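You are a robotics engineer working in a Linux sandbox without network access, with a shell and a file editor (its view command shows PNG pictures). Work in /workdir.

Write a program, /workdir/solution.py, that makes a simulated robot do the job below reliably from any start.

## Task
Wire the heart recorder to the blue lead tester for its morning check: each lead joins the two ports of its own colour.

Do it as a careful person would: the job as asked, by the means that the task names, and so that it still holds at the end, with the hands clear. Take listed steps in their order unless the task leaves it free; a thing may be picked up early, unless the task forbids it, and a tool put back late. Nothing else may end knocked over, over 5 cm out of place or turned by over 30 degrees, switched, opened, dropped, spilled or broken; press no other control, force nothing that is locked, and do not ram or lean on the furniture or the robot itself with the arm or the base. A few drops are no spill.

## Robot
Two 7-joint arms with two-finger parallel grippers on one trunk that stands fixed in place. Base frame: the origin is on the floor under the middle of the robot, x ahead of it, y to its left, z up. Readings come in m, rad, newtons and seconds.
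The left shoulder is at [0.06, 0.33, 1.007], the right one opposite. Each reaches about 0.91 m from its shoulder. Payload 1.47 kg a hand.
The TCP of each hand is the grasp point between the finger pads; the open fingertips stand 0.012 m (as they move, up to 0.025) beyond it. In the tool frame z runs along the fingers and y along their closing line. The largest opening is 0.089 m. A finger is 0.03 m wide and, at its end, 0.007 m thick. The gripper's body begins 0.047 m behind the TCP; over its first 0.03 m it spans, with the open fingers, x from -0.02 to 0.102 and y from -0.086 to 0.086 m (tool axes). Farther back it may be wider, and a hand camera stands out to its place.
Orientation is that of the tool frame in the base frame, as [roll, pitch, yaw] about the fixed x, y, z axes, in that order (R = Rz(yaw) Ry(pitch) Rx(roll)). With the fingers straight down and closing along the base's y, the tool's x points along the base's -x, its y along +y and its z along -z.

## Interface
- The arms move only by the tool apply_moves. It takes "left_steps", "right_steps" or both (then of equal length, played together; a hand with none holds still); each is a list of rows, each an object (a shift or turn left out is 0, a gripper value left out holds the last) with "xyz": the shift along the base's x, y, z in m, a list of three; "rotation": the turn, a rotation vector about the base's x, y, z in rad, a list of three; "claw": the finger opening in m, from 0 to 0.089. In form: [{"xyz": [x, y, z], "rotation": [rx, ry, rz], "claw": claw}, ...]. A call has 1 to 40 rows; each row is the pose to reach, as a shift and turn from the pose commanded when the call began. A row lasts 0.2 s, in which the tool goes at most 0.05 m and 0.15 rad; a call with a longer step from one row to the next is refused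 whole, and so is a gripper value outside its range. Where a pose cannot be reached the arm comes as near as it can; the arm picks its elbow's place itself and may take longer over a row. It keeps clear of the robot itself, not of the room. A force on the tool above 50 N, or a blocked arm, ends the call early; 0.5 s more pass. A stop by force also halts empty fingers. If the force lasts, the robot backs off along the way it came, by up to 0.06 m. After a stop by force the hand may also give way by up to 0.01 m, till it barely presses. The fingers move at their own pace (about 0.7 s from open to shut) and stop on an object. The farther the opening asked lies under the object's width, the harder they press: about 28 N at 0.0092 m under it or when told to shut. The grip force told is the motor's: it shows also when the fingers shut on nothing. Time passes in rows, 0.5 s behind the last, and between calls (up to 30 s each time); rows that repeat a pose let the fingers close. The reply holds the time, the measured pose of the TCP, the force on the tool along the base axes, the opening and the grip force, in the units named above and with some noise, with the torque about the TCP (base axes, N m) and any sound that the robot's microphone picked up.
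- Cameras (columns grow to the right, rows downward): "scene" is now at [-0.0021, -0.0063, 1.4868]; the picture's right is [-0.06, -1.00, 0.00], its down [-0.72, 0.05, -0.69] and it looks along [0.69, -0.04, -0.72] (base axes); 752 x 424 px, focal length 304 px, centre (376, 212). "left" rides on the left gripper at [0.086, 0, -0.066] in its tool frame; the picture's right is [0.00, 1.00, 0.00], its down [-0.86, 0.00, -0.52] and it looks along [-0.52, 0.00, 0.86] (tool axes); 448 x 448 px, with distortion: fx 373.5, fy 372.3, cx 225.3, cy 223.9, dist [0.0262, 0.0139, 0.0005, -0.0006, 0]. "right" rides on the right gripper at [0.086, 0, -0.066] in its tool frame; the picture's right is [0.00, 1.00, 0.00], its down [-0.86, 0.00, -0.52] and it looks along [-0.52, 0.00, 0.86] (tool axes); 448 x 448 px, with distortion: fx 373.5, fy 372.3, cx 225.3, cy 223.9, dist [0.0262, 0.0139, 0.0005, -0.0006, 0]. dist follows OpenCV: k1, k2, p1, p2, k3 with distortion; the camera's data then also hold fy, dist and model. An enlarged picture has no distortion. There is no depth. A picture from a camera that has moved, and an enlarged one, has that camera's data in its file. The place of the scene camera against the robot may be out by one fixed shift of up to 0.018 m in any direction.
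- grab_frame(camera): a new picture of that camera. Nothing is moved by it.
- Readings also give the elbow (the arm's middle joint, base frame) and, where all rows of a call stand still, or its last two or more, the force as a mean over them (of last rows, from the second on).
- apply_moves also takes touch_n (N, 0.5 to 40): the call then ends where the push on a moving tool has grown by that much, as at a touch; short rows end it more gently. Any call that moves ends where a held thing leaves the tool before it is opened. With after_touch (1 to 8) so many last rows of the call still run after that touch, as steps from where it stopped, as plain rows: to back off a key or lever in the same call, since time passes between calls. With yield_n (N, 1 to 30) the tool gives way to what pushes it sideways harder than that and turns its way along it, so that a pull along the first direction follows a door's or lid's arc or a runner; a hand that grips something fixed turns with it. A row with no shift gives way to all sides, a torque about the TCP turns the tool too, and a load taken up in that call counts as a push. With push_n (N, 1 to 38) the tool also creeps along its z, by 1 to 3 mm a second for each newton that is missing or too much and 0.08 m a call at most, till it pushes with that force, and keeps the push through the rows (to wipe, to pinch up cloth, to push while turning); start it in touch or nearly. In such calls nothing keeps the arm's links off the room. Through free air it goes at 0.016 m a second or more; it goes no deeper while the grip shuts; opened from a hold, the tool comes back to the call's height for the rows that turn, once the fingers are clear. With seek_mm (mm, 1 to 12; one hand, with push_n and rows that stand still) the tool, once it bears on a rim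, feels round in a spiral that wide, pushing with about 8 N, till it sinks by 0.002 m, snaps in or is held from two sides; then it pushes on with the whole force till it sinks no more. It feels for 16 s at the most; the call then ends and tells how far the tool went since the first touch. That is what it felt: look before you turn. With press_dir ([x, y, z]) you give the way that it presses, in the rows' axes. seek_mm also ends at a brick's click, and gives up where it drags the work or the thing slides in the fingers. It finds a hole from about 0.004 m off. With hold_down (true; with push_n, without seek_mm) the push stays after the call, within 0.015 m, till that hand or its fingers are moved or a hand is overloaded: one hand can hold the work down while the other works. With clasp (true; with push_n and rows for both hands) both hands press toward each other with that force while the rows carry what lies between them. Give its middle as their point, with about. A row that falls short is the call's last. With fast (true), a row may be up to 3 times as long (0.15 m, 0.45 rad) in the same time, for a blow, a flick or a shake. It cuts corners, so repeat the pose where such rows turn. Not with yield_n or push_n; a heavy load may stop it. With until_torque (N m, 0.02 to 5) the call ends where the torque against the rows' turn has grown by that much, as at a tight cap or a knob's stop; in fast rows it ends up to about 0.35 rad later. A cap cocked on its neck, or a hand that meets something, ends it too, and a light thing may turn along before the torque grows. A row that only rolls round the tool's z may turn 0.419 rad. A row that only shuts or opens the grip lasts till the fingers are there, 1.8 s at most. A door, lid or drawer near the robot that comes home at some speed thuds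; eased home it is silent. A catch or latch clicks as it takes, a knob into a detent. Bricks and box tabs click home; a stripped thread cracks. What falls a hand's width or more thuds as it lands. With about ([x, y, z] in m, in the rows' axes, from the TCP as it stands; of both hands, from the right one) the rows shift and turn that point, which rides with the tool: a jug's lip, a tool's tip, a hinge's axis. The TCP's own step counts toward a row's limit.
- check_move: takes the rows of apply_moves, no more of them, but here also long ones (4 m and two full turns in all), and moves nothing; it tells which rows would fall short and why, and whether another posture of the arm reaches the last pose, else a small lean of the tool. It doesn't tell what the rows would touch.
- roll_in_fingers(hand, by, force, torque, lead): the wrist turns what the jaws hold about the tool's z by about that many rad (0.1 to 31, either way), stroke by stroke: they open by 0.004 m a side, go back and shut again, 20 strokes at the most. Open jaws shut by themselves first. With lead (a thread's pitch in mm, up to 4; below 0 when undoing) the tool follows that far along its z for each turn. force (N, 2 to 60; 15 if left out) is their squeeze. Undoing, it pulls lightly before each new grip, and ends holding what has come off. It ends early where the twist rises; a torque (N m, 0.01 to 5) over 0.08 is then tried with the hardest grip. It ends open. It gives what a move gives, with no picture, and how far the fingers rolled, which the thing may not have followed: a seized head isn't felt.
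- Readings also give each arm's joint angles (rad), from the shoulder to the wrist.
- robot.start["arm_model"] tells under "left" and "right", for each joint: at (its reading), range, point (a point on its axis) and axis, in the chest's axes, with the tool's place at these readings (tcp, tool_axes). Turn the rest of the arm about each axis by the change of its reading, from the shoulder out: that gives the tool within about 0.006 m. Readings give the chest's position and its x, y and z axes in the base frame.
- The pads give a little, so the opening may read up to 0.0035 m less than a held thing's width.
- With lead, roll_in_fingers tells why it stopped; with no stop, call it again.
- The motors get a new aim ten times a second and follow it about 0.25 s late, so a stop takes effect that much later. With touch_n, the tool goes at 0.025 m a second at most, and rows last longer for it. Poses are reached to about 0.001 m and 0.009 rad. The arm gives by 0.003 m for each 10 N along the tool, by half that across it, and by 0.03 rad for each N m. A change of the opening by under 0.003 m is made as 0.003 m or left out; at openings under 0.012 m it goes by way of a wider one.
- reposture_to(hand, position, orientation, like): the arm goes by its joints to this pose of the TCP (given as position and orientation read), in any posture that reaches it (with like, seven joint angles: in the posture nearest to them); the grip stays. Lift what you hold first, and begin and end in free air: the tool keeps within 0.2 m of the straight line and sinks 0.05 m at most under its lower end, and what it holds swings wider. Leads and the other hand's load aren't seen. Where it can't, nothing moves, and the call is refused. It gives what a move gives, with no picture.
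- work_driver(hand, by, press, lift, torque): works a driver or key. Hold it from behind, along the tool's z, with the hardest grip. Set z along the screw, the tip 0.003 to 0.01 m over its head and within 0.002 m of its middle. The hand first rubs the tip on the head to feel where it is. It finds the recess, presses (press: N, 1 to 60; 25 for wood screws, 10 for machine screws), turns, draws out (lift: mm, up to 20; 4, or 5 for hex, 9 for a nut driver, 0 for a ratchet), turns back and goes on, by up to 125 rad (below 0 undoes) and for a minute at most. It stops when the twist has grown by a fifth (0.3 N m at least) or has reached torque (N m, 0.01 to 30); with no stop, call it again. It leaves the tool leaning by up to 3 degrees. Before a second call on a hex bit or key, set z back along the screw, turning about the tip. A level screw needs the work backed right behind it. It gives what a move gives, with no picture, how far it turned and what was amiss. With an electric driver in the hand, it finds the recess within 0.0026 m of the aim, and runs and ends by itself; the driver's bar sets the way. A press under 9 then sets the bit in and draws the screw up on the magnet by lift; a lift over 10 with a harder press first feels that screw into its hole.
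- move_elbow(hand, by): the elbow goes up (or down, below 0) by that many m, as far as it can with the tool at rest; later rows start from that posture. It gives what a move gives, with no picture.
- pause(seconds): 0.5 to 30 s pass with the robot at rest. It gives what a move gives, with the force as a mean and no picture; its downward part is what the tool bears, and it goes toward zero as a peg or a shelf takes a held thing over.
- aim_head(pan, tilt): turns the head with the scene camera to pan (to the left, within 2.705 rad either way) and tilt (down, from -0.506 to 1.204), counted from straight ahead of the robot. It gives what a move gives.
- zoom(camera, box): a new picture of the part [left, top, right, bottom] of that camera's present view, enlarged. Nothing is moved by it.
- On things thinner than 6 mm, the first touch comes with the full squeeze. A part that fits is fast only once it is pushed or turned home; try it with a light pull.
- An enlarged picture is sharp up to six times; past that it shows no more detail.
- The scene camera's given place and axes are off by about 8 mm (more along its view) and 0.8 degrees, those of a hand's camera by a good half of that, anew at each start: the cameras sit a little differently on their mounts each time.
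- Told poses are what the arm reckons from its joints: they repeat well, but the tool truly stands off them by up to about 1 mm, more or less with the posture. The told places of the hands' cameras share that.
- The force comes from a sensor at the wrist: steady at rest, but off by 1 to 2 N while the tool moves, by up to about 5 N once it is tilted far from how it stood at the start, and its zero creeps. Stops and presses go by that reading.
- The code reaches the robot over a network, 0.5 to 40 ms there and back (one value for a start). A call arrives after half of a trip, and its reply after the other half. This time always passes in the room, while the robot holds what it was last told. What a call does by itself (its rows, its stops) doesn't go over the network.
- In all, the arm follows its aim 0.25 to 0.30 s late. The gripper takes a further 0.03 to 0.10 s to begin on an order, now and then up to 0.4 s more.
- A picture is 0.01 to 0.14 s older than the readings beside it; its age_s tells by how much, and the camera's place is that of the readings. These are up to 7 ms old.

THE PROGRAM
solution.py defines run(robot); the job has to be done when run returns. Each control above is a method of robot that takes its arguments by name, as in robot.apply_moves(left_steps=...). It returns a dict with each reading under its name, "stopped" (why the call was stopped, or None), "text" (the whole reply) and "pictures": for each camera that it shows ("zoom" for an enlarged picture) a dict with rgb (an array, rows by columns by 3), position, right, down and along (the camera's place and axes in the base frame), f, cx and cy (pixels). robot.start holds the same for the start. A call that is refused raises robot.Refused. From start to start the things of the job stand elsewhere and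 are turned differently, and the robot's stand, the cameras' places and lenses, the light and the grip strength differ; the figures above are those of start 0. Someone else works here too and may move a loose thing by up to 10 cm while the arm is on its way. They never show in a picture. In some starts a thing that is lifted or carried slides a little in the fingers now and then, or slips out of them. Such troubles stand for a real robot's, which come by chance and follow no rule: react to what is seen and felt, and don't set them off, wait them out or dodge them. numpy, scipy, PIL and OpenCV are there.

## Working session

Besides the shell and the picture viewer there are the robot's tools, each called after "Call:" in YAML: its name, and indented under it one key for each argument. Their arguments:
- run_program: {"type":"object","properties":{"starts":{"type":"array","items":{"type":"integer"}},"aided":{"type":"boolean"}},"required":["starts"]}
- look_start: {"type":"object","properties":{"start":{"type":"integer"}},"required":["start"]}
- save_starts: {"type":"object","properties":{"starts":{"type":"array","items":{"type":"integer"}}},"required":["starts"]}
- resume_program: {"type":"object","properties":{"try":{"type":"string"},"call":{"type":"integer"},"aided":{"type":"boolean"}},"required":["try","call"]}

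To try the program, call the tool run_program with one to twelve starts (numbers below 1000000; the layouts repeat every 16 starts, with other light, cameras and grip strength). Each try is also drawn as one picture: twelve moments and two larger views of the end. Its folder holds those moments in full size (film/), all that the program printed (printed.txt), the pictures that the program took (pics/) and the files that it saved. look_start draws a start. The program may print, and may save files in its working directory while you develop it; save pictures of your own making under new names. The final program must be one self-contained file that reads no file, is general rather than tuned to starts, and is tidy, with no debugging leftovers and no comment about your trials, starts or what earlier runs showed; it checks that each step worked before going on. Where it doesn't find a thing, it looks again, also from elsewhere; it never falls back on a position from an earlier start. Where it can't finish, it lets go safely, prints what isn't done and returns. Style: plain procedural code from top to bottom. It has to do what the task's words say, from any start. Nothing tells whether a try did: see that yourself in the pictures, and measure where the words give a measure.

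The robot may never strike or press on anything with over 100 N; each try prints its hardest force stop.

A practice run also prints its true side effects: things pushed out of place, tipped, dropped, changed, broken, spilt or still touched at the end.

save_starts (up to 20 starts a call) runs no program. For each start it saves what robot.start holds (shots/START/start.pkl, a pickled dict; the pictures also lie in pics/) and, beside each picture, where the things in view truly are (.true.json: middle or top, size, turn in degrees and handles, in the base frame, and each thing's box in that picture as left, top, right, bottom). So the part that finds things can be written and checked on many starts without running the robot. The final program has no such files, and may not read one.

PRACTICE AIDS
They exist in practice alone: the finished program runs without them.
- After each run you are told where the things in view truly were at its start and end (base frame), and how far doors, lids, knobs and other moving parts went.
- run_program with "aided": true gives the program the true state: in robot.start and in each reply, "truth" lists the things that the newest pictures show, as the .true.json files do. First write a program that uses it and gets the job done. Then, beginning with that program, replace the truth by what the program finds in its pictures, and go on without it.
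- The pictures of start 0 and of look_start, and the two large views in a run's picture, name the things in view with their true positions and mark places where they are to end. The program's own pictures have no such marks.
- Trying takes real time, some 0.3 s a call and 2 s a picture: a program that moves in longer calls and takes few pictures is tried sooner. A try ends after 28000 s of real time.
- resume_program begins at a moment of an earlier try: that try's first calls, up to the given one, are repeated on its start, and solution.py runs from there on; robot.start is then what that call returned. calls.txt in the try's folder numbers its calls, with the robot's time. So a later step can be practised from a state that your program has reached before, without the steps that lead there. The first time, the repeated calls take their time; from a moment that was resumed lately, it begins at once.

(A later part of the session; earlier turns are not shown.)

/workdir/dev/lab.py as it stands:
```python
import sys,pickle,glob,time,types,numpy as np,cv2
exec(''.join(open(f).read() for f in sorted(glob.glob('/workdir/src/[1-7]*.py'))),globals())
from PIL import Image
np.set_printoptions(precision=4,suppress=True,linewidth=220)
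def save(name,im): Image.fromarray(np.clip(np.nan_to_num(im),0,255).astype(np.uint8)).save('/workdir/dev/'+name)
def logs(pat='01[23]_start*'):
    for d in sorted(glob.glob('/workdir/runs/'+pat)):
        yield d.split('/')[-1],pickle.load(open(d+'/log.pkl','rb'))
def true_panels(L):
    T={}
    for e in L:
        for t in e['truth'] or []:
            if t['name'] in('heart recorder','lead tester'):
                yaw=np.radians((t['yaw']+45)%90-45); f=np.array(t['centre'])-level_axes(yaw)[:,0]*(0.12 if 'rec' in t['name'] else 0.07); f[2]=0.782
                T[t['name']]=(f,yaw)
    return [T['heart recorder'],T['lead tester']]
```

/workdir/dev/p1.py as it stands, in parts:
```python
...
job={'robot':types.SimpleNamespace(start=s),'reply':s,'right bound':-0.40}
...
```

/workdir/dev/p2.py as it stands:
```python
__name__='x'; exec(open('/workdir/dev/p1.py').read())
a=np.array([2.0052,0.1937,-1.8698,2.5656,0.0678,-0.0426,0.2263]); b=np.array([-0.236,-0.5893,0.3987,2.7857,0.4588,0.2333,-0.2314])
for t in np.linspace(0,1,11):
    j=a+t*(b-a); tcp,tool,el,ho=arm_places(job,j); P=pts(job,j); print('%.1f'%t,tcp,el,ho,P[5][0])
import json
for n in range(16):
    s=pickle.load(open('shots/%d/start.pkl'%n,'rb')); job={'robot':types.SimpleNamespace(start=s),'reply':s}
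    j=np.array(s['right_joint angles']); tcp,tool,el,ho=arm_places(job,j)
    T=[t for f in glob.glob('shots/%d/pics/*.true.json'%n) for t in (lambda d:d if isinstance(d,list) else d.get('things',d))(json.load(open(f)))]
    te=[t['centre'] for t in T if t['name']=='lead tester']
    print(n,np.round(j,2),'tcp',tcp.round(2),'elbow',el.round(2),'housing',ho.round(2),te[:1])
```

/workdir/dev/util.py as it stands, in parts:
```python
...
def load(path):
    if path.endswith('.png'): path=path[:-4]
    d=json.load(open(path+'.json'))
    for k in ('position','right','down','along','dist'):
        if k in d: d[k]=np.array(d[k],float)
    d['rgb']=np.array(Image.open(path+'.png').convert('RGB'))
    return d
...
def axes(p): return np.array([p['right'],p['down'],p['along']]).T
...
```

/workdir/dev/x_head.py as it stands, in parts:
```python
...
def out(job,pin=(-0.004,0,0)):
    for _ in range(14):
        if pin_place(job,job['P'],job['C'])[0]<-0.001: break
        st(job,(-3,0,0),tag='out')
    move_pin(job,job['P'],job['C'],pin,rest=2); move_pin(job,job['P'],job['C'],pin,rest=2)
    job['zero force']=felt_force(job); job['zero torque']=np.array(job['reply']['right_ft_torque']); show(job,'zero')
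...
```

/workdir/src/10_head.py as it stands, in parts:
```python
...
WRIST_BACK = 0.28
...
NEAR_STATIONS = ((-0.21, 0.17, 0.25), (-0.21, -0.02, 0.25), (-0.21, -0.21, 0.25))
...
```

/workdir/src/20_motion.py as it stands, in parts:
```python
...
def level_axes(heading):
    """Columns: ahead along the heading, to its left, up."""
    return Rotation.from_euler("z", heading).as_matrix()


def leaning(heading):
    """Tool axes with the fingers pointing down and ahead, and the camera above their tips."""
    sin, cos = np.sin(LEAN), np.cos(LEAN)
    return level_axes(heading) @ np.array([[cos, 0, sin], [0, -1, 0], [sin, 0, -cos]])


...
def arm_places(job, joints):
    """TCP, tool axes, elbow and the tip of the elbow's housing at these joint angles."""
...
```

```bash
cd /workdir && cat dev/p1.py; python3 dev/sum.py 015; ls runs/015_start2 | head -30; python3 - <<'E'
import pickle,numpy as np
s=pickle.load(open('shots/3/start.pkl','rb'))
print(s['arm_model']['right'])
E
python3 dev/p2.py 2>&1 | tail -18
```

```text
exec(open('/workdir/dev/lab.py').read())
s=pickle.load(open('shots/3/start.pkl','rb'))
job={'robot':types.SimpleNamespace(start=s),'reply':s,'right bound':-0.40}
def pts(job,joints):
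    model=job["robot"].start["arm_model"]["right"]
    turns = Rotation.from_rotvec(np.array(model["axis"]) * (joints - model["at"])[:, None]).as_matrix()
    axes, origin = np.array(job["reply"]["chest axes"]).T, np.array(job["reply"]["chest position"]); out=[]
    for n,(point, turn) in enumerate(zip(np.array(model["point"]), turns)):
        out.append((origin+axes@point,axes@model['axis'][n]))
        origin = origin + axes @ (point - turn @ point); axes = axes @ turn
    return out
if __name__=='__main__':
  a=np.array([0.665,-0.268,0.87]); b=np.array([0.48,-0.299,0.99])
  J=[]
  for p,h in ((a,-0.2),((a+b)/2,-0.1),(b,0),(np.array([0.48,-0.109,0.99]),0)):
    j=best_posture(job,p,leaning(h)); J.append(j); print(p,j)
    if j is not None: P=pts(job,j); print('   elbow',P[3][0],P[3][1],'wrist',P[5][0],P[5][1],'housing',arm_places(job,j)[3])
== 015_start0
   red   [.6247, .0388]  #34 s.82 h95 tw-8 c13./15.4 z0.0008 firm g0.0122 p1 face0.0014 12>10.9 -7>10.6 OK
   black [.6364, .1168]  #90 s.72 h92 tw-40 c2.3/5.55 z0.0012 firm g0.0125 p30 faceNone FAIL LAY z0.0043
   white [.5763, .1394]  #249 s.60 h87 tw0 c0.0/0.00 z0.0004 firm g0.0125 p1 face0.0008 12>9.7 -7>6.2 16>10.2 -7>7.1 20>11.6 -7>6.8 FAIL LAY z0.0010
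   black [.6499, .073]  #340 s.72 h21 tw0 c4.9/4.95 z0.0006 firm g0.0125 p1 face-0.0005 12>9.0 -7>8.6 OK
   white [.6242, .0923]  #393 s.79 h17 tw0 c0.0/0.00 z0.0007 firm g0.0125 p1 face-0.0002 12>8.8 -7>8.3 OK
   white [.5812, -.2396]  #449 s.77 h-90 tw0 c0.0/0.00 z0.0005 firm g0.0125 p1 face0.0004 12>8.8 -7>5.6 16>8.9 -7>5.9 20>9.8 -7>9.0 OK
   black [.6421, -.2683]  #538 s.71 h-74 tw16 c0.9/4.24 z0.0006 firm g0.0125 p3 face-0.0004 12>6.9 -7>6.3 OK
   red   [.652, -.3354]  #600 s.74 h-67 tw32 c0.0/2.64 z0.0007 firm g0.0125 p25 face0.0003 12>5.0 -7>0.9 16>12.3 -7>8.2 20>12.2 -7>8.3 FAIL LAY z0.0114
   red   [.5824, -.2634]  #763 s.70 h-4 tw0 c3.9/3.91 z0.0005 firm g0.0122 p1 face-0.0001 12>8.5 -7>7.8 OK
   green [.5291, -.3423]  #817 s.71 h-92 tw0 c0.0/0.00 z0.0003 firm g0.0125 p1 face-0.0005 12>11.3 -7>10.8 OK
   green [.5471, .0428]  #874 s.78 h101 tw15 c0.4/2.07 z0.0006 firm g0.0125 p1 face-0.0018 12>6.8 -7>6.1 OK
     END t=1238.6 calls=935 real=1943 cpu=53
== 015_start1
     !! #68 apply_moves [0.6853, -0.3583, 0.8053] [-7.1, 1.2, 1.1] 0.0124 None ['heard: snap']
   red   [.6679, -.5438]  #34 s.80 h-81 tw15 c0.1/1.54 z0.0000 firm g0.0129 p1 face-0.0018 12>10.7 -7>10.2 OK
   black [.6721, -.297]  #90 s.76 h-76 tw16 c0.0/1.97 z0.0001 firm g0.0124 p1 face-0.0017 12>7.6 -7>7.0 OK
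   green [.5638, -.4935]  #148 s.71 h-88 tw0 c0.0/0.00 z-0.0000 firm g0.0124 p1 face-0.0005 12>9.5 -7>5.5 16>9.2 -7>8.1 OK
   green [.5658, -.0992]  #220 s.80 h71 tw0 c4.0/4.07 z0.0010 firm g0.0124 p1 face-0.0001 12>8.3 -7>7.7 OK
   white [.5955, -.4156]  #276 s.73 h-93 tw7 c0.0/0.69 z-0.0000 firm g0.0129 p1 face-0.0018 12>10.4 -7>9.9 OK
   red   [.6014, -.086]  #334 s.74 h120 tw-7 c12./14.7 z0.0009 firm g0.0124 p1 face-0.0007 12>8.2 -7>7.7 OK
   black [.6199, -.0642]  #390 s.68 h111 tw-15 c2.7/4.10 z0.0013 firm g0.0124 p3 face-0.0024 12>3.3 -7>2.9 16>7.6 -7>7.1 OK
  no plug
   white [.5776, -.0365]  #482 s.73 h70 tw0 c0.0/0.00 z0.0012 firm g0.0124 p1 face-0.0008 12>7.5 -7>6.6 OK
     END t=735.3 calls=539 real=1096 cpu=47
== 015_start2
   red   [.6329, -.1159]  #32 s.79 h90 tw0 c9.5/10.5 z0.0003 firm g0.0124 p1 face-0.0005 12>8.0 -7>5.0 16>7.9 -7>4.8 20>8.4 -7>7.6 OK
   black [.5961, -.0017]  #119 s.76 h98 tw0 c1.2/1.23 z0.0002 firm g0.0124 p1 face-0.0005 12>8.5 -7>8.3 OK
   black [.6494, -.39]  #177 s.67 h-61 tw0 c0.0/0.03 z0.0005 firm g0.0124 p1 face-0.0001 12>8.5 -7>4.7 16>9.0 -7>8.2 OK
   green [.671, -.5845]  #247 s.81 h-90 tw24 c0.0/2.04 z0.0011 firm g0.0124 p1 face-0.0000 12>7.8 -7>2.3 16>8.1 -7>7.0 OK
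   red   [.6406, -.5204]  #321 s.76 h-79 tw0 c0.0/0.03 z0.0003 firm g0.0124 p1 face-0.0007 12>7.7 -7>-0.0 16>7.9 -7>7.0 OK
   white [.576, -.4247]  #398 s.71 h-82 tw0 c0.0/0.00 z0.0004 firm g0.0124 p1 face0.0004 12>8.9 -7>8.2 OK
   white [.5424, -.0328]  #453 s.61 h82 tw0 c0.0/0.00 z0.0002 firm g0.0124 p1 face0.0009 12>10.4 -7>7.1 16>10.3 -7>9.4 OK
  no plug
  no plug
     END t=693.1 calls=531 real=954 cpu=43
== 015_start3
   green [.5438, -.0051]  #32 s.73 h92 tw0 c1.2/1.26 z0.0002 firm g0.0125 p1 face0.0003 12>9.1 -7>8.7 OK
   black [.6565, -.2708]  #88 s.69 h-89 tw48 c10./14.3 z0.0079 None g0.0
   black [.6576, -.2738]  #108 s.73 h-88 tw48 c8.2/12.8 z0.0039 None g0.0
   red   [.6255, .1186]  #128 s.80 h91 tw-7 c8.5/10.4 z-0.0004 firm g0.0125 p1 face0.0017 12>10.1 -7>9.8 OK
   white [.5785, .1017]  #184 s.45 h90 tw0 c0.0/0.00 z-0.0003 firm g0.0125 p1 face0.0013 12>9.8 -7>2.0 16>10.4 -7>6.7 20>11.0 -7>10.4 OK
   white [.5796, -.243]  #281 s.73 h-82 tw0 c0.0/0.00 z0.0006 firm g0.0125 p1 face-0.0001 12>10.0 -7>9.6 OK
   black [.6631, -.2763]  #336 s.79 h-73 tw48 c3.9/9.73 z0.0022 None g0.0
   black [.6747, -.2754]  #356 s.77 h-59 tw48 c0.0/5.23 z0.0007 firm g0.0116 NOCARRY NOFACE FAIL
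     !! #372 reposture_to [0.53, -0.2479, 0.8967] [0.4, 0.1, 0.2] 0.0887 stopped (right hand): the arm was blocked (forearm on something outside); the commanded pose is now the measured one ['the right forearm leant on something, up to
   black [.6787, -.2737]  #376 s.74 h-40 tw0 c0.3/2.99 z0.0001 firm g0.0125 p1 face-0.0011 12>11.2 -7>10.9 OK
   red   [.6349, -.2782]  #432 s.83 h-79 tw0 c0.1/0.10 z0.0007 firm g0.0125 p1 face0.0010 12>9.6 -7>8.9 OK
   green [.5491, -.3159]  #489 s.76 h-86 tw0 c0.0/0.00 z0.0006 firm g0.0125 p1 face-0.0001 12>9.5 -7>9.0 OK
  no plug
  no plug
     END t=813.9 calls=561 real=1033 cpu=57
calls.txt
film
film.png
job.pkl
log.txt
pics
printed.txt
solution.py
{'at': [-0.99187, -0.86272, 0.77004, 2.19004, 0.55781, 1.63904, 2.75116], 'range': [[-3.05433, 3.05433], [-2.02458, 2.05949], [-3.05433, 3.05433], [-0.05236, 3.15905], [-3.05433, 3.05433], [-1.65806, 3.10669], [-3.05433, 3.05433]], 'point': [[0.06, -0.33, 0.0], [0.06, -0.33, 0.0], [-0.0618, -0.1437, 0.1906], [-0.0178, -0.1442, 0.2192], [0.3101, -0.2337, 0.3076], [0.3101, -0.2337, 0.3076], [0.3803, -0.2624, 0.2105]], 'axis': [[0.0, 0.0, 1.0], [0.837, 0.5471, 0.0], [-0.4156, 0.6358, 0.6504], [0.3532, 0.7718, -0.5288], [0.9238, -0.3771, 0.0666], [0.378, 0.9258, -0.0008], [-0.0017, -0.0002, -1.0]], 'slides': [False, False, False, False, False, False, False], 'tcp': [0.38, -0.2625, 0.0607], 'tool_axes': [[-1.0, -0.0029, 0.0017], [-0.0029, 1.0, -0.0002], [-0.0017, -0.0002, -1.0]]}
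0.9 [ 0.4879 -0.2821  0.9859] [-0.0383 -0.3197  1.288 ] [-0.0212 -0.4431  1.2984] [ 0.2743 -0.2896  1.1309]
1.0 [ 0.48  -0.299  0.99 ] [-0.0547 -0.2814  1.2776] [-0.0425 -0.4028  1.3046] [ 0.2647 -0.2817  1.1315]
0 [ 0.44 -0.52  0.02  2.13  0.01  1.53 -2.68] tcp [ 0.35 -0.19  1.1 ] elbow [-0.03 -0.37  1.29] housing [ 0.02 -0.48  1.29] []
1 [-1.21 -0.42  0.93  2.11  0.34  1.3   2.73] tcp [ 0.47 -0.38  1.02] elbow [ 0.07 -0.23  1.29] housing [ 0.03 -0.34  1.33] []
2 [-1.   -0.7   0.62  2.13  0.39  1.61  2.66] tcp [ 0.38 -0.35  1.1 ] elbow [ 0.   -0.18  1.26] housing [-0.05 -0.28  1.31] []
3 [-0.99 -0.86  0.77  2.19  0.56  1.64  2.75] tcp [ 0.38 -0.26  1.07] elbow [-0.02 -0.14  1.23] housing [-0.06 -0.24  1.29] []
4 [-0.85 -0.56  0.73  2.21  0.37  1.38  2.88] tcp [ 0.42 -0.3   1.04] elbow [ 0.01 -0.21  1.28] housing [-0.02 -0.33  1.32] []
5 [ 0.5  -0.4  -0.16  2.18 -0.06  1.36 -2.78] tcp [ 0.41 -0.22  1.05] elbow [ 0.   -0.37  1.3 ] housing [ 0.05 -0.49  1.29] [[0.761, -0.214, 0.782]]
6 [ 0.5  -0.39 -0.15  2.15 -0.06  1.38 -2.78] tcp [ 0.41 -0.22  1.06] elbow [ 0.01 -0.37  1.3 ] housing [ 0.05 -0.48  1.29] []
7 [-1.13 -0.7   0.76  2.08  0.46  1.61  2.66] tcp [ 0.41 -0.33  1.09] elbow [ 0.02 -0.17  1.26] housing [-0.03 -0.27  1.31] []
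8 [-1.36 -0.37  0.94  2.06  0.3   1.32  2.61] tcp [ 0.46 -0.44  1.03] elbow [ 0.09 -0.25  1.29] housing [ 0.03 -0.35  1.33] []
9 [-1.07 -0.47  0.72  2.06  0.31  1.45  2.7 ] tcp [ 0.44 -0.39  1.07] elbow [ 0.04 -0.23  1.29] housing [-0.   -0.34  1.32] []
10 [ 1.36 -0.71 -0.71  2.   -0.44  1.7  -2.42] tcp [ 0.39 -0.25  1.12] elbow [ 0.06 -0.5   1.25] housing [ 0.14 -0.58  1.2 ] []
11 [-1.37 -0.36  0.96  2.03  0.3   1.34  2.63] tcp [ 0.47 -0.44  1.04] elbow [ 0.09 -0.25  1.29] housing [ 0.04 -0.36  1.33] []
12 [ 0.53 -0.47 -0.02  2.13 -0.01  1.48 -2.62] tcp [ 0.36 -0.16  1.09] elbow [-0.01 -0.37  1.29] housing [ 0.05 -0.48  1.29] []
13 [ 0.36 -0.5  -0.1   2.22 -0.05  1.41 -2.87] tcp [ 0.39 -0.26  1.07] elbow [-0.03 -0.37  1.29] housing [ 0.01 -0.49  1.28] []
14 [ 0.61 -0.34 -0.22  2.17 -0.08  1.31 -2.72] tcp [ 0.42 -0.2   1.04] elbow [ 0.03 -0.37  1.3 ] housing [ 0.07 -0.48  1.29] []
15 [ 0.74 -0.31 -0.32  2.21 -0.1   1.24 -2.68] tcp [ 0.42 -0.19  1.01] elbow [ 0.04 -0.37  1.3 ] housing [ 0.09 -0.48  1.29] [[0.781, -0.201, 0.782]]
```

```bash
cd /workdir && cat > dev/p3.py <<'E'
__name__='x'; exec(open('/workdir/dev/p1.py').read())
old=best_posture
def best_posture(job, position, axes):
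    def misfit(joints):
        tcp, tool, elbow, housing = arm_places(job, joints)
        return np.r_[1000 * (tcp - position), 300 * Rotation.from_matrix(tool @ axes.T).as_rotvec(),
                     60 * max(0, job["right bound"] - min(housing[1], elbow[1] - 0.06)), 60 * max(0, elbow[1] + 0.16),
                     W*(joints[1] * np.sin(joints[2]) + LAT), 1.5 * joints[4], 10 * max(0, abs(joints[6]) - 2.7)]
    if (position - WRIST_BACK * axes[:, 2])[1] - 0.06 < job["right bound"]:
        return None
    low, high = np.array(job["robot"].start["arm_model"]["right"]["range"]).T
    bearing = np.arctan2(position[1] + 0.33, position[0] - 0.06)
    twist = (bearing - np.arctan2(axes[1, 0], axes[0, 0]) + np.pi) % (2 * np.pi) - np.pi
    low[[0,4]], high[[1,2,4]] = (-2.9,-1.3), (-0.15,2.9,1.3)
    seed = np.clip([bearing - 1.6, -0.3, 1.6, 2.3, 0, 0.3, twist], low + 0.05, high - 0.05)
    fit = least_squares(misfit, seed, bounds=(low + 0.02, high - 0.02), xtol=1e-4, ftol=1e-4, max_nfev=80)
    return fit.x if np.linalg.norm(fit.fun[:6]) < 1 and fit.cost < 6 else None
W=3;LAT=0.3
rng=np.random.default_rng(0)
for bound,yr in((-0.40,(-0.35,0.2)),(-0.58,(-0.6,0.0))):
  job['right bound']=bound
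  n=a=b=both=0; t0=t1=0; J=[]
  for k in range(150):
    p=np.array([rng.uniform(0.48,0.72),rng.uniform(*yr),rng.choice([0.77,0.87,0.99])]); h=rng.uniform(-1.9,1.9) if p[2]<0.9 else 0
    t=time.time(); o=old(job,p,leaning(h)); t0+=time.time()-t; t=time.time(); j=best_posture(job,p,leaning(h)); t1+=time.time()-t
    a+=o is not None; b+=j is not None
    if (o is None)!=(j is None): print(p,round(h,2),o,j)
    if j is not None: J.append(j)
  J=np.array(J); print(bound,a,b,t0,t1); print(J.min(0),J.max(0))
E
python3 dev/p3.py
```

```text
[0.5374 0.1321 0.77  ] -0.62 [ 0.6187  1.0561  0.5958  1.2474 -1.2799  1.3511  2.1815] None
[ 0.6    -0.1161  0.87  ] 0.46 [ 0.0438  0.3014  0.3926  2.3451  0.3391 -0.193  -0.4344] None
[ 0.5994 -0.0589  0.87  ] 1.09 [ 0.1888  0.3545  0.2399  2.0565  1.1125  0.3837 -1.6772] None
[0.5358 0.091  0.77  ] -0.89 [ 0.5941  1.0714  0.6058  1.2037 -1.1886  1.488   2.3243] None
[ 0.5687 -0.0461  0.77  ] 1.32 [ 0.1192  0.5744  0.3194  2.0203  1.2318  0.4131 -2.0885] None
[0.4989 0.0089 0.87  ] 0.77 [ 0.1463  0.248   0.4892  2.454  -0.0257 -0.2212 -0.162 ] None
[0.4951 0.0492 0.77  ] -1.57 [ 0.5937  1.2418  0.7219  0.8728 -1.0004  1.8716  2.7335] None
[0.5748 0.1304 0.77  ] 1.57 [ 0.0137  1.0212  0.7622  1.6384  0.0309  0.3348 -1.2182] None
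[0.4957 0.1092 0.77  ] -0.66 [ 0.654   0.9074  0.5028  1.4657 -1.1688  1.2887  2.2941] None
[0.65  0.084 0.77 ] 1.14 [ 0.0677  0.9856  0.6072  1.633   0.0133  0.1045 -0.8483] None
[ 0.507  -0.1262  0.77  ] 0.93 [ 0.3438  0.5614 -0.2989  2.3856 -1.1381 -0.7115  0.4112] None
[0.555  0.0438 0.77  ] 1.52 [-0.0132  0.7567  0.6258  1.9058  0.6947  0.3238 -1.7589] None
[0.6274 0.0317 0.77  ] 0.88 [ 0.0953  0.8205  0.4827  1.9179 -0.0076 -0.1544 -0.5505] None
-0.4 122 109 3.3109264373779297 2.4653961658477783
[-2.8358 -1.2728  0.5154  0.8696 -1.28   -0.9553 -2.1425] [-0.3497 -0.17    2.88    2.6845  1.28    1.6272  2.305 ]
[ 0.6067 -0.3868  0.87  ] 0.52 [-1.3528  0.5096  1.2033  2.3514  0.3168  0.0922 -1.1523] None
[ 0.6422 -0.265   0.77  ] 0.47 [-0.5824  0.7026  0.6389  2.2649 -0.0289 -0.305  -0.6281] None
[ 0.6179 -0.5142  0.87  ] -0.25 [-0.5598  0.3068  0.2337  2.3332 -0.0075 -0.1855 -0.1031] None
[ 0.6521 -0.3093  0.77  ] 1.05 [-0.8226  0.8002  0.7836  1.9761  0.4043  0.3659 -1.6855] None
[ 0.5558 -0.2952  0.87  ] 0.85 [-1.4849  0.5129  1.4413  2.4763  0.364   0.1978 -1.3589] None
[ 0.5003 -0.2509  0.87  ] 0.9 [ 1.4506 -0.5243 -1.4301  2.6712  0.3465  0.1228 -1.3077] None
[ 0.5934 -0.0627  0.77  ] 0.97 [-0.3583  0.7816  0.7625  2.1925 -0.0163 -0.1716 -0.8474] None
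[ 0.6424 -0.2059  0.77  ] 0.71 [-0.6131  0.7791  0.762   2.1977 -0.0168 -0.1761 -0.8437] None
[ 0.6234 -0.0849  0.77  ] 1.25 [-0.5172  0.9083  0.8721  1.9923  0.0165  0.1878 -1.2468] None
[ 0.6057 -0.0262  0.87  ] 0.82 [-0.1899  0.4915  0.6899  2.1606  0.0026 -0.0487 -0.4884] None
[ 0.5172 -0.005   0.77  ] 1.59 [-0.4727  0.8728  0.9606  2.1416  0.0171  0.2424 -1.3949] None
[ 0.7181 -0.5905  0.77  ] -0.49 [-0.2138  0.8368 -0.1759  1.7812  0.0026 -0.1562  0.2018] None
[ 0.5101 -0.0546  0.87  ] 1.22 [-0.7491  0.4134  1.2626  2.3813  0.69    0.1627 -1.4902] None
[ 0.5989 -0.0937  0.87  ] 0.63 [-0.252   0.3716  0.6443  2.3174 -0.0116 -0.1453 -0.3366] None
[ 0.5883 -0.1191  0.87  ] 1.0 [-0.8271  0.5846  1.1402  2.29    0.0064  0.0996 -0.9022] None
-0.58 125 110 3.3956284523010254 2.3607141971588135
[-2.88   -1.0393 -1.2367  0.8635 -1.2093 -1.0417 -2.3143] [ 1.3146 -0.17    2.88    2.8535  1.2385  1.7605  2.3855]
```

```bash
cd /workdir && grep -m5 reposture runs/015_start3/calls.txt; head -c 1500 runs/015_start3/calls.txt; grep -c reposture runs/015_start*/calls.txt
```

```text
2 6.0 s reposture_to
4 7.8 s reposture_to
6 10.3 s reposture_to
9 18.1 s reposture_to
11 20.2 s reposture_to
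1 2.1 s apply_moves
2 6.0 s reposture_to
3 6.1 s grab_frame
4 7.8 s reposture_to
5 7.8 s grab_frame
6 10.3 s reposture_to
7 10.3 s grab_frame
8 16.3 s apply_moves
9 18.1 s reposture_to
10 18.1 s grab_frame
11 20.2 s reposture_to
12 20.3 s grab_frame
13 22.4 s apply_moves
14 25.5 s reposture_to
15 25.6 s grab_frame
16 27.3 s reposture_to
17 27.4 s grab_frame
18 29.2 s reposture_to
19 32.8 s reposture_to
20 32.8 s grab_frame
21 35.1 s apply_moves
22 36.9 s reposture_to
23 39.9 s apply_moves
24 44.4 s apply_moves
25 45.6 s apply_moves
26 47.0 s apply_moves
27 48.8 s reposture_to
28 48.8 s grab_frame
29 52.5 s reposture_to
30 52.6 s grab_frame
31 54.3 s reposture_to
32 54.4 s grab_frame
33 61.5 s reposture_to
34 63.0 s reposture_to
35 63.0 s grab_frame
36 64.4 s reposture_to
37 65.5 s apply_moves
38 69.0 s apply_moves
39 69.9 s apply_moves
40 73.1 s apply_moves
41 73.9 s apply_moves
42 74.8 s apply_moves
43 77.6 s apply_moves
44 78.9 s reposture_to
45 81.4 s reposture_to
46 83.2 s reposture_to
47 85.3 s reposture_to
48 85.3 s grab_frame
49 87.3 s apply_moves
50 88.4 s apply_moves
51 88.5 s grab_frame
52 90.1 s apply_moves
53 92.7 s apply_moves
54 93.9 s apply_moves
55 95.0 s apply_moves
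56 95.8 s apply_moves
57 96.8 s apply_moves
58 98.3 s apply_moves
59 99.5 s apply_moves
60 100.6 s apply_moves
61 101.8 s apply_moves
62 102.9 s apply_moves
63 104.1 s apply_moves
64 105.2 s apply_moves
65 106.4 s apply_moves
66 107.6 s apply_moves
67 108.7 s apply_moves
68 109.9 s apply_moves
69 runs/015_start0/calls.txt:133
runs/015_start1/calls.txt:105
runs/015_start2/calls.txt:96
runs/015_start3/calls.txt:123
```

```bash
cd /workdir && cat > dev/p4.py <<'E'
__name__='x'; exec(open('/workdir/dev/p1.py').read())
old=best_posture
low0, high0 = np.array(job["robot"].start["arm_model"]["right"]["range"]).T
def path(a,b):
    P=[arm_places(job,a+t*(b-a)) for t in np.linspace(0,1,9)]
    line=np.linspace(P[0][0],P[-1][0],9); dev=np.array([p[0] for p in P])-line
    return max(job['right bound']-min(p[3][1],p[2][1]-0.06) for p in P[1:]), np.linalg.norm(dev,axis=1).max(), -dev[:,2].min()
def flip(j): return j*[1,-1,1,1,1,1,1]-np.pi*np.sign(j)*[1,0,1,0,0,0,0]
def A(now,p,ax): return old(job,p,ax)
def B(now,p,ax):
    j=old(job,p,ax)
    if j is None: return None
    c=[x for x in (j,flip(j)) if (x>low0+0.02).all() and (x<high0-0.02).all()]
    return min(c,key=lambda x:(lambda r:3*max(0,r[0])+r[1])(path(now,x)))
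def fam(job, position, axes, now=None):
    def misfit(joints):
        tcp, tool, elbow, housing = arm_places(job, joints)
        return np.r_[1000 * (tcp - position), 300 * Rotation.from_matrix(tool @ axes.T).as_rotvec(),
                     60 * max(0, job["right bound"] - min(housing[1], elbow[1] - 0.06)), 60 * max(0, elbow[1] + 0.16),
                     W*(joints[1] * np.sin(joints[2]) + LAT), 1.5 * joints[4], 10 * max(0, abs(joints[6]) - 2.7)]
    if (position - WRIST_BACK * axes[:, 2])[1] - 0.06 < job["right bound"]:
        return None
    low, high = np.array(job["robot"].start["arm_model"]["right"]["range"]).T
    bearing = np.arctan2(position[1] + 0.33, position[0] - 0.06)
    twist = (bearing - np.arctan2(axes[1, 0], axes[0, 0]) + np.pi) % (2 * np.pi) - np.pi
    low[[1,4]], high[4] = (0.1,-1.3), 1.3
    seed = np.clip([bearing + 0.8, 0.5, -0.8, 2.0, 0, 0.3, twist], low + 0.05, high - 0.05)
    fit = least_squares(misfit, seed, bounds=(low + 0.02, high - 0.02), xtol=1e-4, ftol=1e-4, max_nfev=80)
    return fit.x if np.linalg.norm(fit.fun[:6]) < 1 and fit.cost < 6 else None
def C(now,p,ax): return fam(job,p,ax)
def D(now,position,axes):
    j=old(job,position,axes)
    if j is None: return None
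    start=arm_places(job,now)[0]
    def misfit(joints):
        tcp, tool, elbow, housing = arm_places(job, joints)
        t2,_,e2,h2=arm_places(job,(joints+now)/2)
        return np.r_[1000 * (tcp - position), 300 * Rotation.from_matrix(tool @ axes.T).as_rotvec(),
                     60 * max(0, job["right bound"] - min(housing[1], elbow[1] - 0.06)), 60 * max(0, elbow[1] + 0.16),
                     60 * max(0, job["right bound"] - min(h2[1], e2[1] - 0.06)), 40*(t2-(start+position)/2),
                     joints[1] * np.sin(joints[2]), 1.5 * joints[4], 10 * max(0, abs(joints[6]) - 2.7)]
    low,high=low0.copy(),high0.copy(); low[4],high[4]=-1.3,1.3
    fits=[least_squares(misfit, np.clip(s,low+0.05,high-0.05), bounds=(low + 0.02, high - 0.02), xtol=1e-4, ftol=1e-4, max_nfev=80) for s in (j,flip(j))]
    return min(fits,key=lambda f:f.cost).x
W=2;LAT=0.2
def seq(rng,ty,fx):
    mid=np.array([fx,ty+0.135,0.74]); out=[]
    for k in range(8):
        st=[mid+s for s in NEAR_STATIONS]
        if out: st.sort(key=lambda p:np.linalg.norm(p-out[-1][0]))
        out+=[(p,0,0.2) for p in st]
        side=rng.choice([-1,1]); pl=mid+[rng.uniform(-0.16,-0.03),side*rng.uniform(0.1,0.27),0.006]; h=side*rng.uniform(0.6,2.0)
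        if side<0 and pl[1]<ty-0.14: pl[1]=ty-0.14
        hh=np.clip(h,-np.pi/2,np.pi/2)
        out.append((pl+level_axes(hh)@[-0.035,0,0.125],hh,0.2)); out.append((pl+[0,0,0.11],h,0.2)); out.append((pl+[0,0,0.08],h,0.2))
        out.append((mid+[-0.09,side*0.135+rng.uniform(-.06,.06),0.085],rng.uniform(-0.4,0.14),0.06)); out.append((out[-1][0]+[0.06,0,0.045],out[-1][1],0.2))
    return out
for name,fn in(('A',A),('B',B),('C',C),('D',D)):
  for ty,fx in((-0.2,0.69),(-0.4,0.73)):
    job['right bound']=min(-0.40,ty-0.193); rng=np.random.default_rng(1); R=[];miss=0; t=time.time()
    S=seq(rng,ty,fx); here,h0=S[0][:2]; now=fn(np.array(s['right_joint angles']),here,leaning(h0)); first=path(np.array(s['right_joint angles']),now)
    for p,h,hop in S[1:]:
        if (fam if name=='C' else old)(job,p,leaning(h)) is None: miss+=1; continue
        n=int(np.ceil(max(np.linalg.norm(p-here),0.12*abs(h-h0),0.001)/hop))
        for part in np.arange(1,n+1)/n:
            j=fn(now,here+part*(p-here),leaning(h0+part*(h-h0)))
            if j is None: continue
            R.append(path(now,j)+(hop,)); now=j
        here,h0=p,h
    R=np.array(R); c=R[:,3]<0.1
    print(name,ty,'first',np.round(first,3),'miss',miss,'n',len(R),'max',R.max(0)[:3],'p90',np.percentile(R,90,axis=0)[:3],'carry',R[c].max(0)[:3],'t',round(time.time()-t))
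E
python3 dev/p4.py
```

```text
A -0.2 first [0.063 0.11  0.061] miss 0 n 98 max [0.0651 0.1651 0.1601] p90 [0.014  0.0769 0.0761] carry [-0.0157  0.0275  0.0262] t 5
A -0.4 first [-0.217  0.106  0.   ] miss 0 n 98 max [-0.0343  0.1661  0.1618] p90 [-0.0693  0.0358  0.0329] carry [-0.067   0.0348  0.0331] t 5
B -0.2 first [-0.146  0.122  0.018] miss 0 n 98 max [0.0282 0.223  0.1915] p90 [0.0024 0.0337 0.0096] carry [-0.0157  0.0275  0.0262] t 5
B -0.4 first [-0.217  0.106  0.   ] miss 0 n 98 max [-0.0207  0.2932  0.1603] p90 [-0.0688  0.0405  0.0286] carry [-0.0624  0.2932  0.0328] t 5
C -0.2 first [0.064 0.109 0.055] miss 0 n 98 max [0.0073 0.1169 0.1144] p90 [0.0007 0.0264 0.0103] carry [-0.0348  0.027   0.0259] t 3
C -0.4 first [-0.099  0.151  0.142] miss 0 n 97 max [-0.058   0.1548  0.146 ] p90 [-0.1019  0.0287  0.0254] carry [-0.0698  0.0336  0.032 ] t 4
D -0.2 first [-0.16   0.088 -0.   ] miss 0 n 98 max [0.0603 0.2255 0.1495] p90 [0.0031 0.027  0.0142] carry [-0.0202  0.0267  0.0256] t 7
D -0.4 first [-0.343  0.039  0.013] miss 0 n 98 max [0.0011 0.3479 0.159 ] p90 [-0.062   0.037   0.0138] carry [-0.0626  0.3479  0.0292] t 8
```

```bash
cd /workdir && cat > dev/p5.py <<'E'
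src=open('/workdir/dev/p4.py').read().split("for name,fn in((")[0]; exec(src)
for tgt in ([0.51,0.01,0.99],[0.45,0.08,0.99],[0.40,0.05,1.02]):
  out=[]
  for n in range(16):
    s=pickle.load(open('shots/%d/start.pkl'%n,'rb')); job.update({'robot':types.SimpleNamespace(start=s),'reply':s,'right bound':-0.40})
    a=np.array(s['right_joint angles']); j=fam(job,np.array(tgt),leaning(0))
    ys=[arm_places(job,a+t*(j-a))[3][1] for t in np.linspace(0,1,21)]
    out.append('%d:%.2f/%.2f/%.2f'%(n,ys[0],min(ys),path(a,j)[2]))
  print(tgt,j,*out)
job['right bound']=-0.40
for p in [(0.51, -0.27), (0.51, -0.13), (0.51, 0.01),(0.58, 0.15), (0.58, -0.06), (0.58, -0.27),(0.42, -0.27), (0.42, -0.06), (0.42, 0.15)]:
    print(p,fam(job,np.r_[p,0.99],leaning(0)))
E
python3 dev/p5.py
```

```text
[0.51, 0.01, 0.99] [ 2.2485  0.4036 -1.5782  2.2025 -0.1639  0.4179  0.9133] 0:-0.48/-0.49/0.11 1:-0.34/-0.45/0.10 2:-0.28/-0.48/0.10 3:-0.24/-0.48/0.10 4:-0.33/-0.46/0.10 5:-0.49/-0.49/0.10 6:-0.48/-0.48/0.10 7:-0.27/-0.47/0.10 8:-0.35/-0.46/0.10 9:-0.34/-0.46/0.10 10:-0.58/-0.58/0.08 11:-0.36/-0.45/0.10 12:-0.48/-0.48/0.11 13:-0.49/-0.50/0.11 14:-0.48/-0.48/0.10 15:-0.48/-0.48/0.09
[0.45, 0.08, 0.99] [ 2.3261  0.4338 -1.4818  2.1153 -0.2275  0.5572  1.1197] 0:-0.48/-0.49/0.10 1:-0.34/-0.45/0.10 2:-0.28/-0.47/0.10 3:-0.24/-0.48/0.09 4:-0.33/-0.46/0.10 5:-0.49/-0.49/0.10 6:-0.48/-0.48/0.09 7:-0.27/-0.47/0.09 8:-0.35/-0.45/0.10 9:-0.34/-0.46/0.10 10:-0.58/-0.58/0.07 11:-0.36/-0.45/0.10 12:-0.48/-0.48/0.10 13:-0.49/-0.49/0.10 14:-0.48/-0.48/0.09 15:-0.48/-0.48/0.08
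[0.4, 0.05, 1.02] [ 2.8426  0.4498 -1.9335  2.251  -0.2334  0.6433  1.1243] 0:-0.48/-0.49/0.15 1:-0.34/-0.45/0.14 2:-0.28/-0.48/0.15 3:-0.24/-0.49/0.14 4:-0.33/-0.46/0.14 5:-0.49/-0.49/0.14 6:-0.48/-0.49/0.14 7:-0.27/-0.48/0.14 8:-0.35/-0.46/0.14 9:-0.34/-0.46/0.14 10:-0.58/-0.58/0.13 11:-0.36/-0.45/0.14 12:-0.48/-0.48/0.15 13:-0.49/-0.50/0.15 14:-0.48/-0.48/0.13 15:-0.48/-0.48/0.12
(0.51, -0.27) [ 2.861   0.4636 -2.6549  2.6929  0.3251  0.1857 -0.0616]
(0.51, -0.13) [ 2.7273  0.4093 -2.2569  2.5292 -0.0709  0.2565  0.5927]
(0.51, 0.01) [ 2.2485  0.4036 -1.5782  2.2025 -0.1639  0.4179  0.9133]
(0.58, 0.15) [ 1.2097  0.5499 -0.4543  1.5057 -0.4459  0.7059  1.151 ]
(0.58, -0.06) [ 1.9318  0.3438 -1.4495  2.1863 -0.0946  0.31    0.6784]
(0.58, -0.27) [ 2.4941  0.2365 -2.3395  2.4734  0.2733  0.1492 -0.0544]
(0.42, -0.27) [ 3.0236  0.8883 -2.7212  2.938   0.4093  0.3788 -0.0566]
(0.42, -0.06) [ 3.034   0.5673 -2.2787  2.5844 -0.1267  0.4244  0.888 ]
(0.42, 0.15) [ 2.1297  0.4665 -1.1823  1.9114 -0.2684  0.6929  1.2474]
```

```bash
cd /workdir && ls runs/015_start2/pics | tail -22 | tr '\n' ' '; cat runs/015_start2/pics/$(ls runs/015_start2/pics | grep json | tail -1); cat dev/t4.py | head -50; tail -30 runs/015_start2/log.txt | cut -c1-260
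```

```text
502_right.json 502_right.png 514_right.json 514_right.png 517_right.json 517_right.png 563_right.json 563_right.png 565_right.json 565_right.png 567_right.json 567_right.png 570_right.json 570_right.png 572_right.json 572_right.png 575_right.json 575_right.png 577_right.json 577_right.png 581_right.json 581_right.png {"position": [0.5778, 0.0496, 1.0959], "right": [0.0016, -1.0, -0.0021], "down": [-0.9882, -0.0013, -0.1528], "along": [0.1527, 0.0023, -0.9882], "f": 373.5, "cx": 225.3, "cy": 223.9, "fy": 372.3, "dist": [0.0262, 0.0139, 0.0005, -0.0006, 0], "model": "radial", "age_s": 0.072}from lab import *
mode=sys.argv[1]
TP=[];FP=[];E=[]
for name,L in logs():
    job=pickle.load(open('/workdir/runs/'+name+'/cal.pkl','rb'))
    allT={(t['name'],tuple(t['centre'])):t for e in L for t in e['truth'] if 'plug' in t['name']}.values()
    for k,e in enumerate(L):
        if not e['tag'].startswith(mode) or e['reply']['right_finger_gap']<0.05: continue
        v=view_from(e['pic']); t=time.time()
        b=bench_map(job,v,v['position']+[0.09,0,0],(0.15,0.24),0.0015) if mode=='survey' else bench_map(job,v,v['position'],(0.09,0.09),0.001)
        pl=find_plugs(b,COLOURS); tt=time.time()-t
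        for p in pl:
            c=p['middle']+0.002*level_axes(p['heading'])[:,0]
            T=[t for t in allT if p['colour'] in t['name']]
            d=[np.linalg.norm(c[:2]-t['centre'][:2]) for t in T]
            ok=d and min(d)<0.012
            if ok:
                t=T[np.argmin(d)]; err=(c-t['centre'])@level_axes(p['heading'])
                if p['score']>0.4: E.append((err[0]*1000,err[1]*1000,(np.degrees(p['heading'])-90-t['yaw']+90)%180-90,COLOURS.index(p['colour']),np.sign(np.sin(p['heading']))))
            (TP if ok else FP).append((round(float(p['score']),2),name[4:],k,p['colour'],round(float(min(d+[9])*1000),1),round(np.degrees(p['heading'])),c[:2].round(3).tolist(),project(job['mount'],v,c).round().tolist()))
        for t in allT:
            if not any(p['colour'] in t['name'] and np.linalg.norm(p['middle'][:2]-t['centre'][:2])<0.012 for p in pl):
                ij=((np.array(t['centre'])-b['points'][0,0])[:2]/b['step']).round().astype(int); m=int(0.02/b['step'])
                if (ij>m).all() and (ij<np.array(b['seen'].shape)-m).all() and b['seen'][ij[0]-m//2:ij[0]+m//2,ij[1]-m:ij[1]+m].all(): print('MISS',name,k,t['name'])
print(len(TP),*sorted(TP)[:10],sep='\n'); print('FP',len(FP),*sorted(FP)[::-1][:12],sep='\n')
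print(np.histogram([x[0] for x in TP],np.arange(0,1.01,0.1))[0],np.histogram([x[0] for x in FP],np.arange(0,1.01,0.1))[0],'time',tt);E=np.array(E)
for c in range(4):
  for s in (1,-1):
    e=E[(E[:,3]==c)&(E[:,4]==s)]; print(COLOURS[c],s,len(e),e[:,:2].mean(0).round(1),e[:,:2].std(0).round(1),np.abs(e[:,:2]).max(0).round(1),np.median(np.abs(e[:,2])).round(1))
      aim [0.2043, 0.5015]
    > let_go #508 t=666.5
    < let_go None
  < plug_in True
< wire_plug None
> survey #510 t=668.5
  pic 514
    TRUTH [('green plug', [0.684, -0.16, 0.746], -39.0, 90), ('green plug', [0.692, -0.42, 0.782], 88.0, 91), ('white plug', [0.682, -0.076, 0.782], -94.0, 89), ('white plug', [0.707, -0.337, 0.782], -114.0, 91), ('red plug', [0.685, -0.201, 0.781], 82.0, 91),
  pic 516
    TRUTH [('green plug', [0.684, -0.16, 0.746], -39.0, 90), ('green plug', [0.692, -0.42, 0.782], 88.0, 91), ('white plug', [0.682, -0.076, 0.782], -94.0, 89), ('white plug', [0.707, -0.337, 0.782], -114.0, 91), ('red plug', [0.685, -0.201, 0.781], 82.0, 91),
  pic 518
    TRUTH [('green plug', [0.684, -0.16, 0.746], -39.0, 90), ('green plug', [0.692, -0.42, 0.782], 88.0, 91), ('white plug', [0.682, -0.076, 0.782], -94.0, 89), ('white plug', [0.707, -0.337, 0.782], -114.0, 91), ('red plug', [0.685, -0.201, 0.781], 82.0, 91),
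< survey 3
= loose_plugs [{colour:green, middle:[0.6852, -0.1642, 0.7463], heading:0.8131, score:0.3825}]
= next_plug None
> survey #518 t=677.7
  pic 521
    TRUTH [('green plug', [0.684, -0.16, 0.746], -39.0, 90), ('green plug', [0.692, -0.42, 0.782], 88.0, 91), ('white plug', [0.682, -0.076, 0.782], -94.0, 89), ('white plug', [0.707, -0.337, 0.782], -114.0, 91), ('red plug', [0.685, -0.201, 0.781], 82.0, 91),
  pic 523
    TRUTH [('green plug', [0.684, -0.16, 0.746], -39.0, 90), ('green plug', [0.692, -0.42, 0.782], 88.0, 91), ('white plug', [0.682, -0.076, 0.782], -94.0, 89), ('white plug', [0.707, -0.337, 0.782], -114.0, 91), ('red plug', [0.685, -0.201, 0.781], 82.0, 91),
  pic 526
    TRUTH [('green plug', [0.684, -0.16, 0.746], -39.0, 90), ('green plug', [0.692, -0.42, 0.782], 88.0, 91), ('white plug', [0.682, -0.076, 0.782], -94.0, 89), ('white plug', [0.707, -0.337, 0.782], -114.0, 91), ('red plug', [0.685, -0.201, 0.781], 82.0, 91),
  pic 528
    TRUTH [('green plug', [0.684, -0.16, 0.746], -39.0, 90), ('green plug', [0.692, -0.42, 0.782], 88.0, 91), ('white plug', [0.682, -0.076, 0.782], -94.0, 89), ('white plug', [0.707, -0.337, 0.782], -114.0, 91), ('red plug', [0.685, -0.201, 0.781], 82.0, 91),
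  pic 531
    TRUTH [('green plug', [0.684, -0.16, 0.746], -39.0, 90), ('green plug', [0.692, -0.42, 0.782], 88.0, 91), ('white plug', [0.682, -0.076, 0.782], -94.0, 89), ('white plug', [0.707, -0.337, 0.782], -114.0, 91), ('red plug', [0.685, -0.201, 0.781], 82.0, 91),
< survey 5
= loose_plugs [{colour:green, middle:[0.6848, -0.1638, 0.7463], heading:0.8184, score:0.7322}]
= next_plug None
END t=693.1 calls=531 real=954 cpu=43
```

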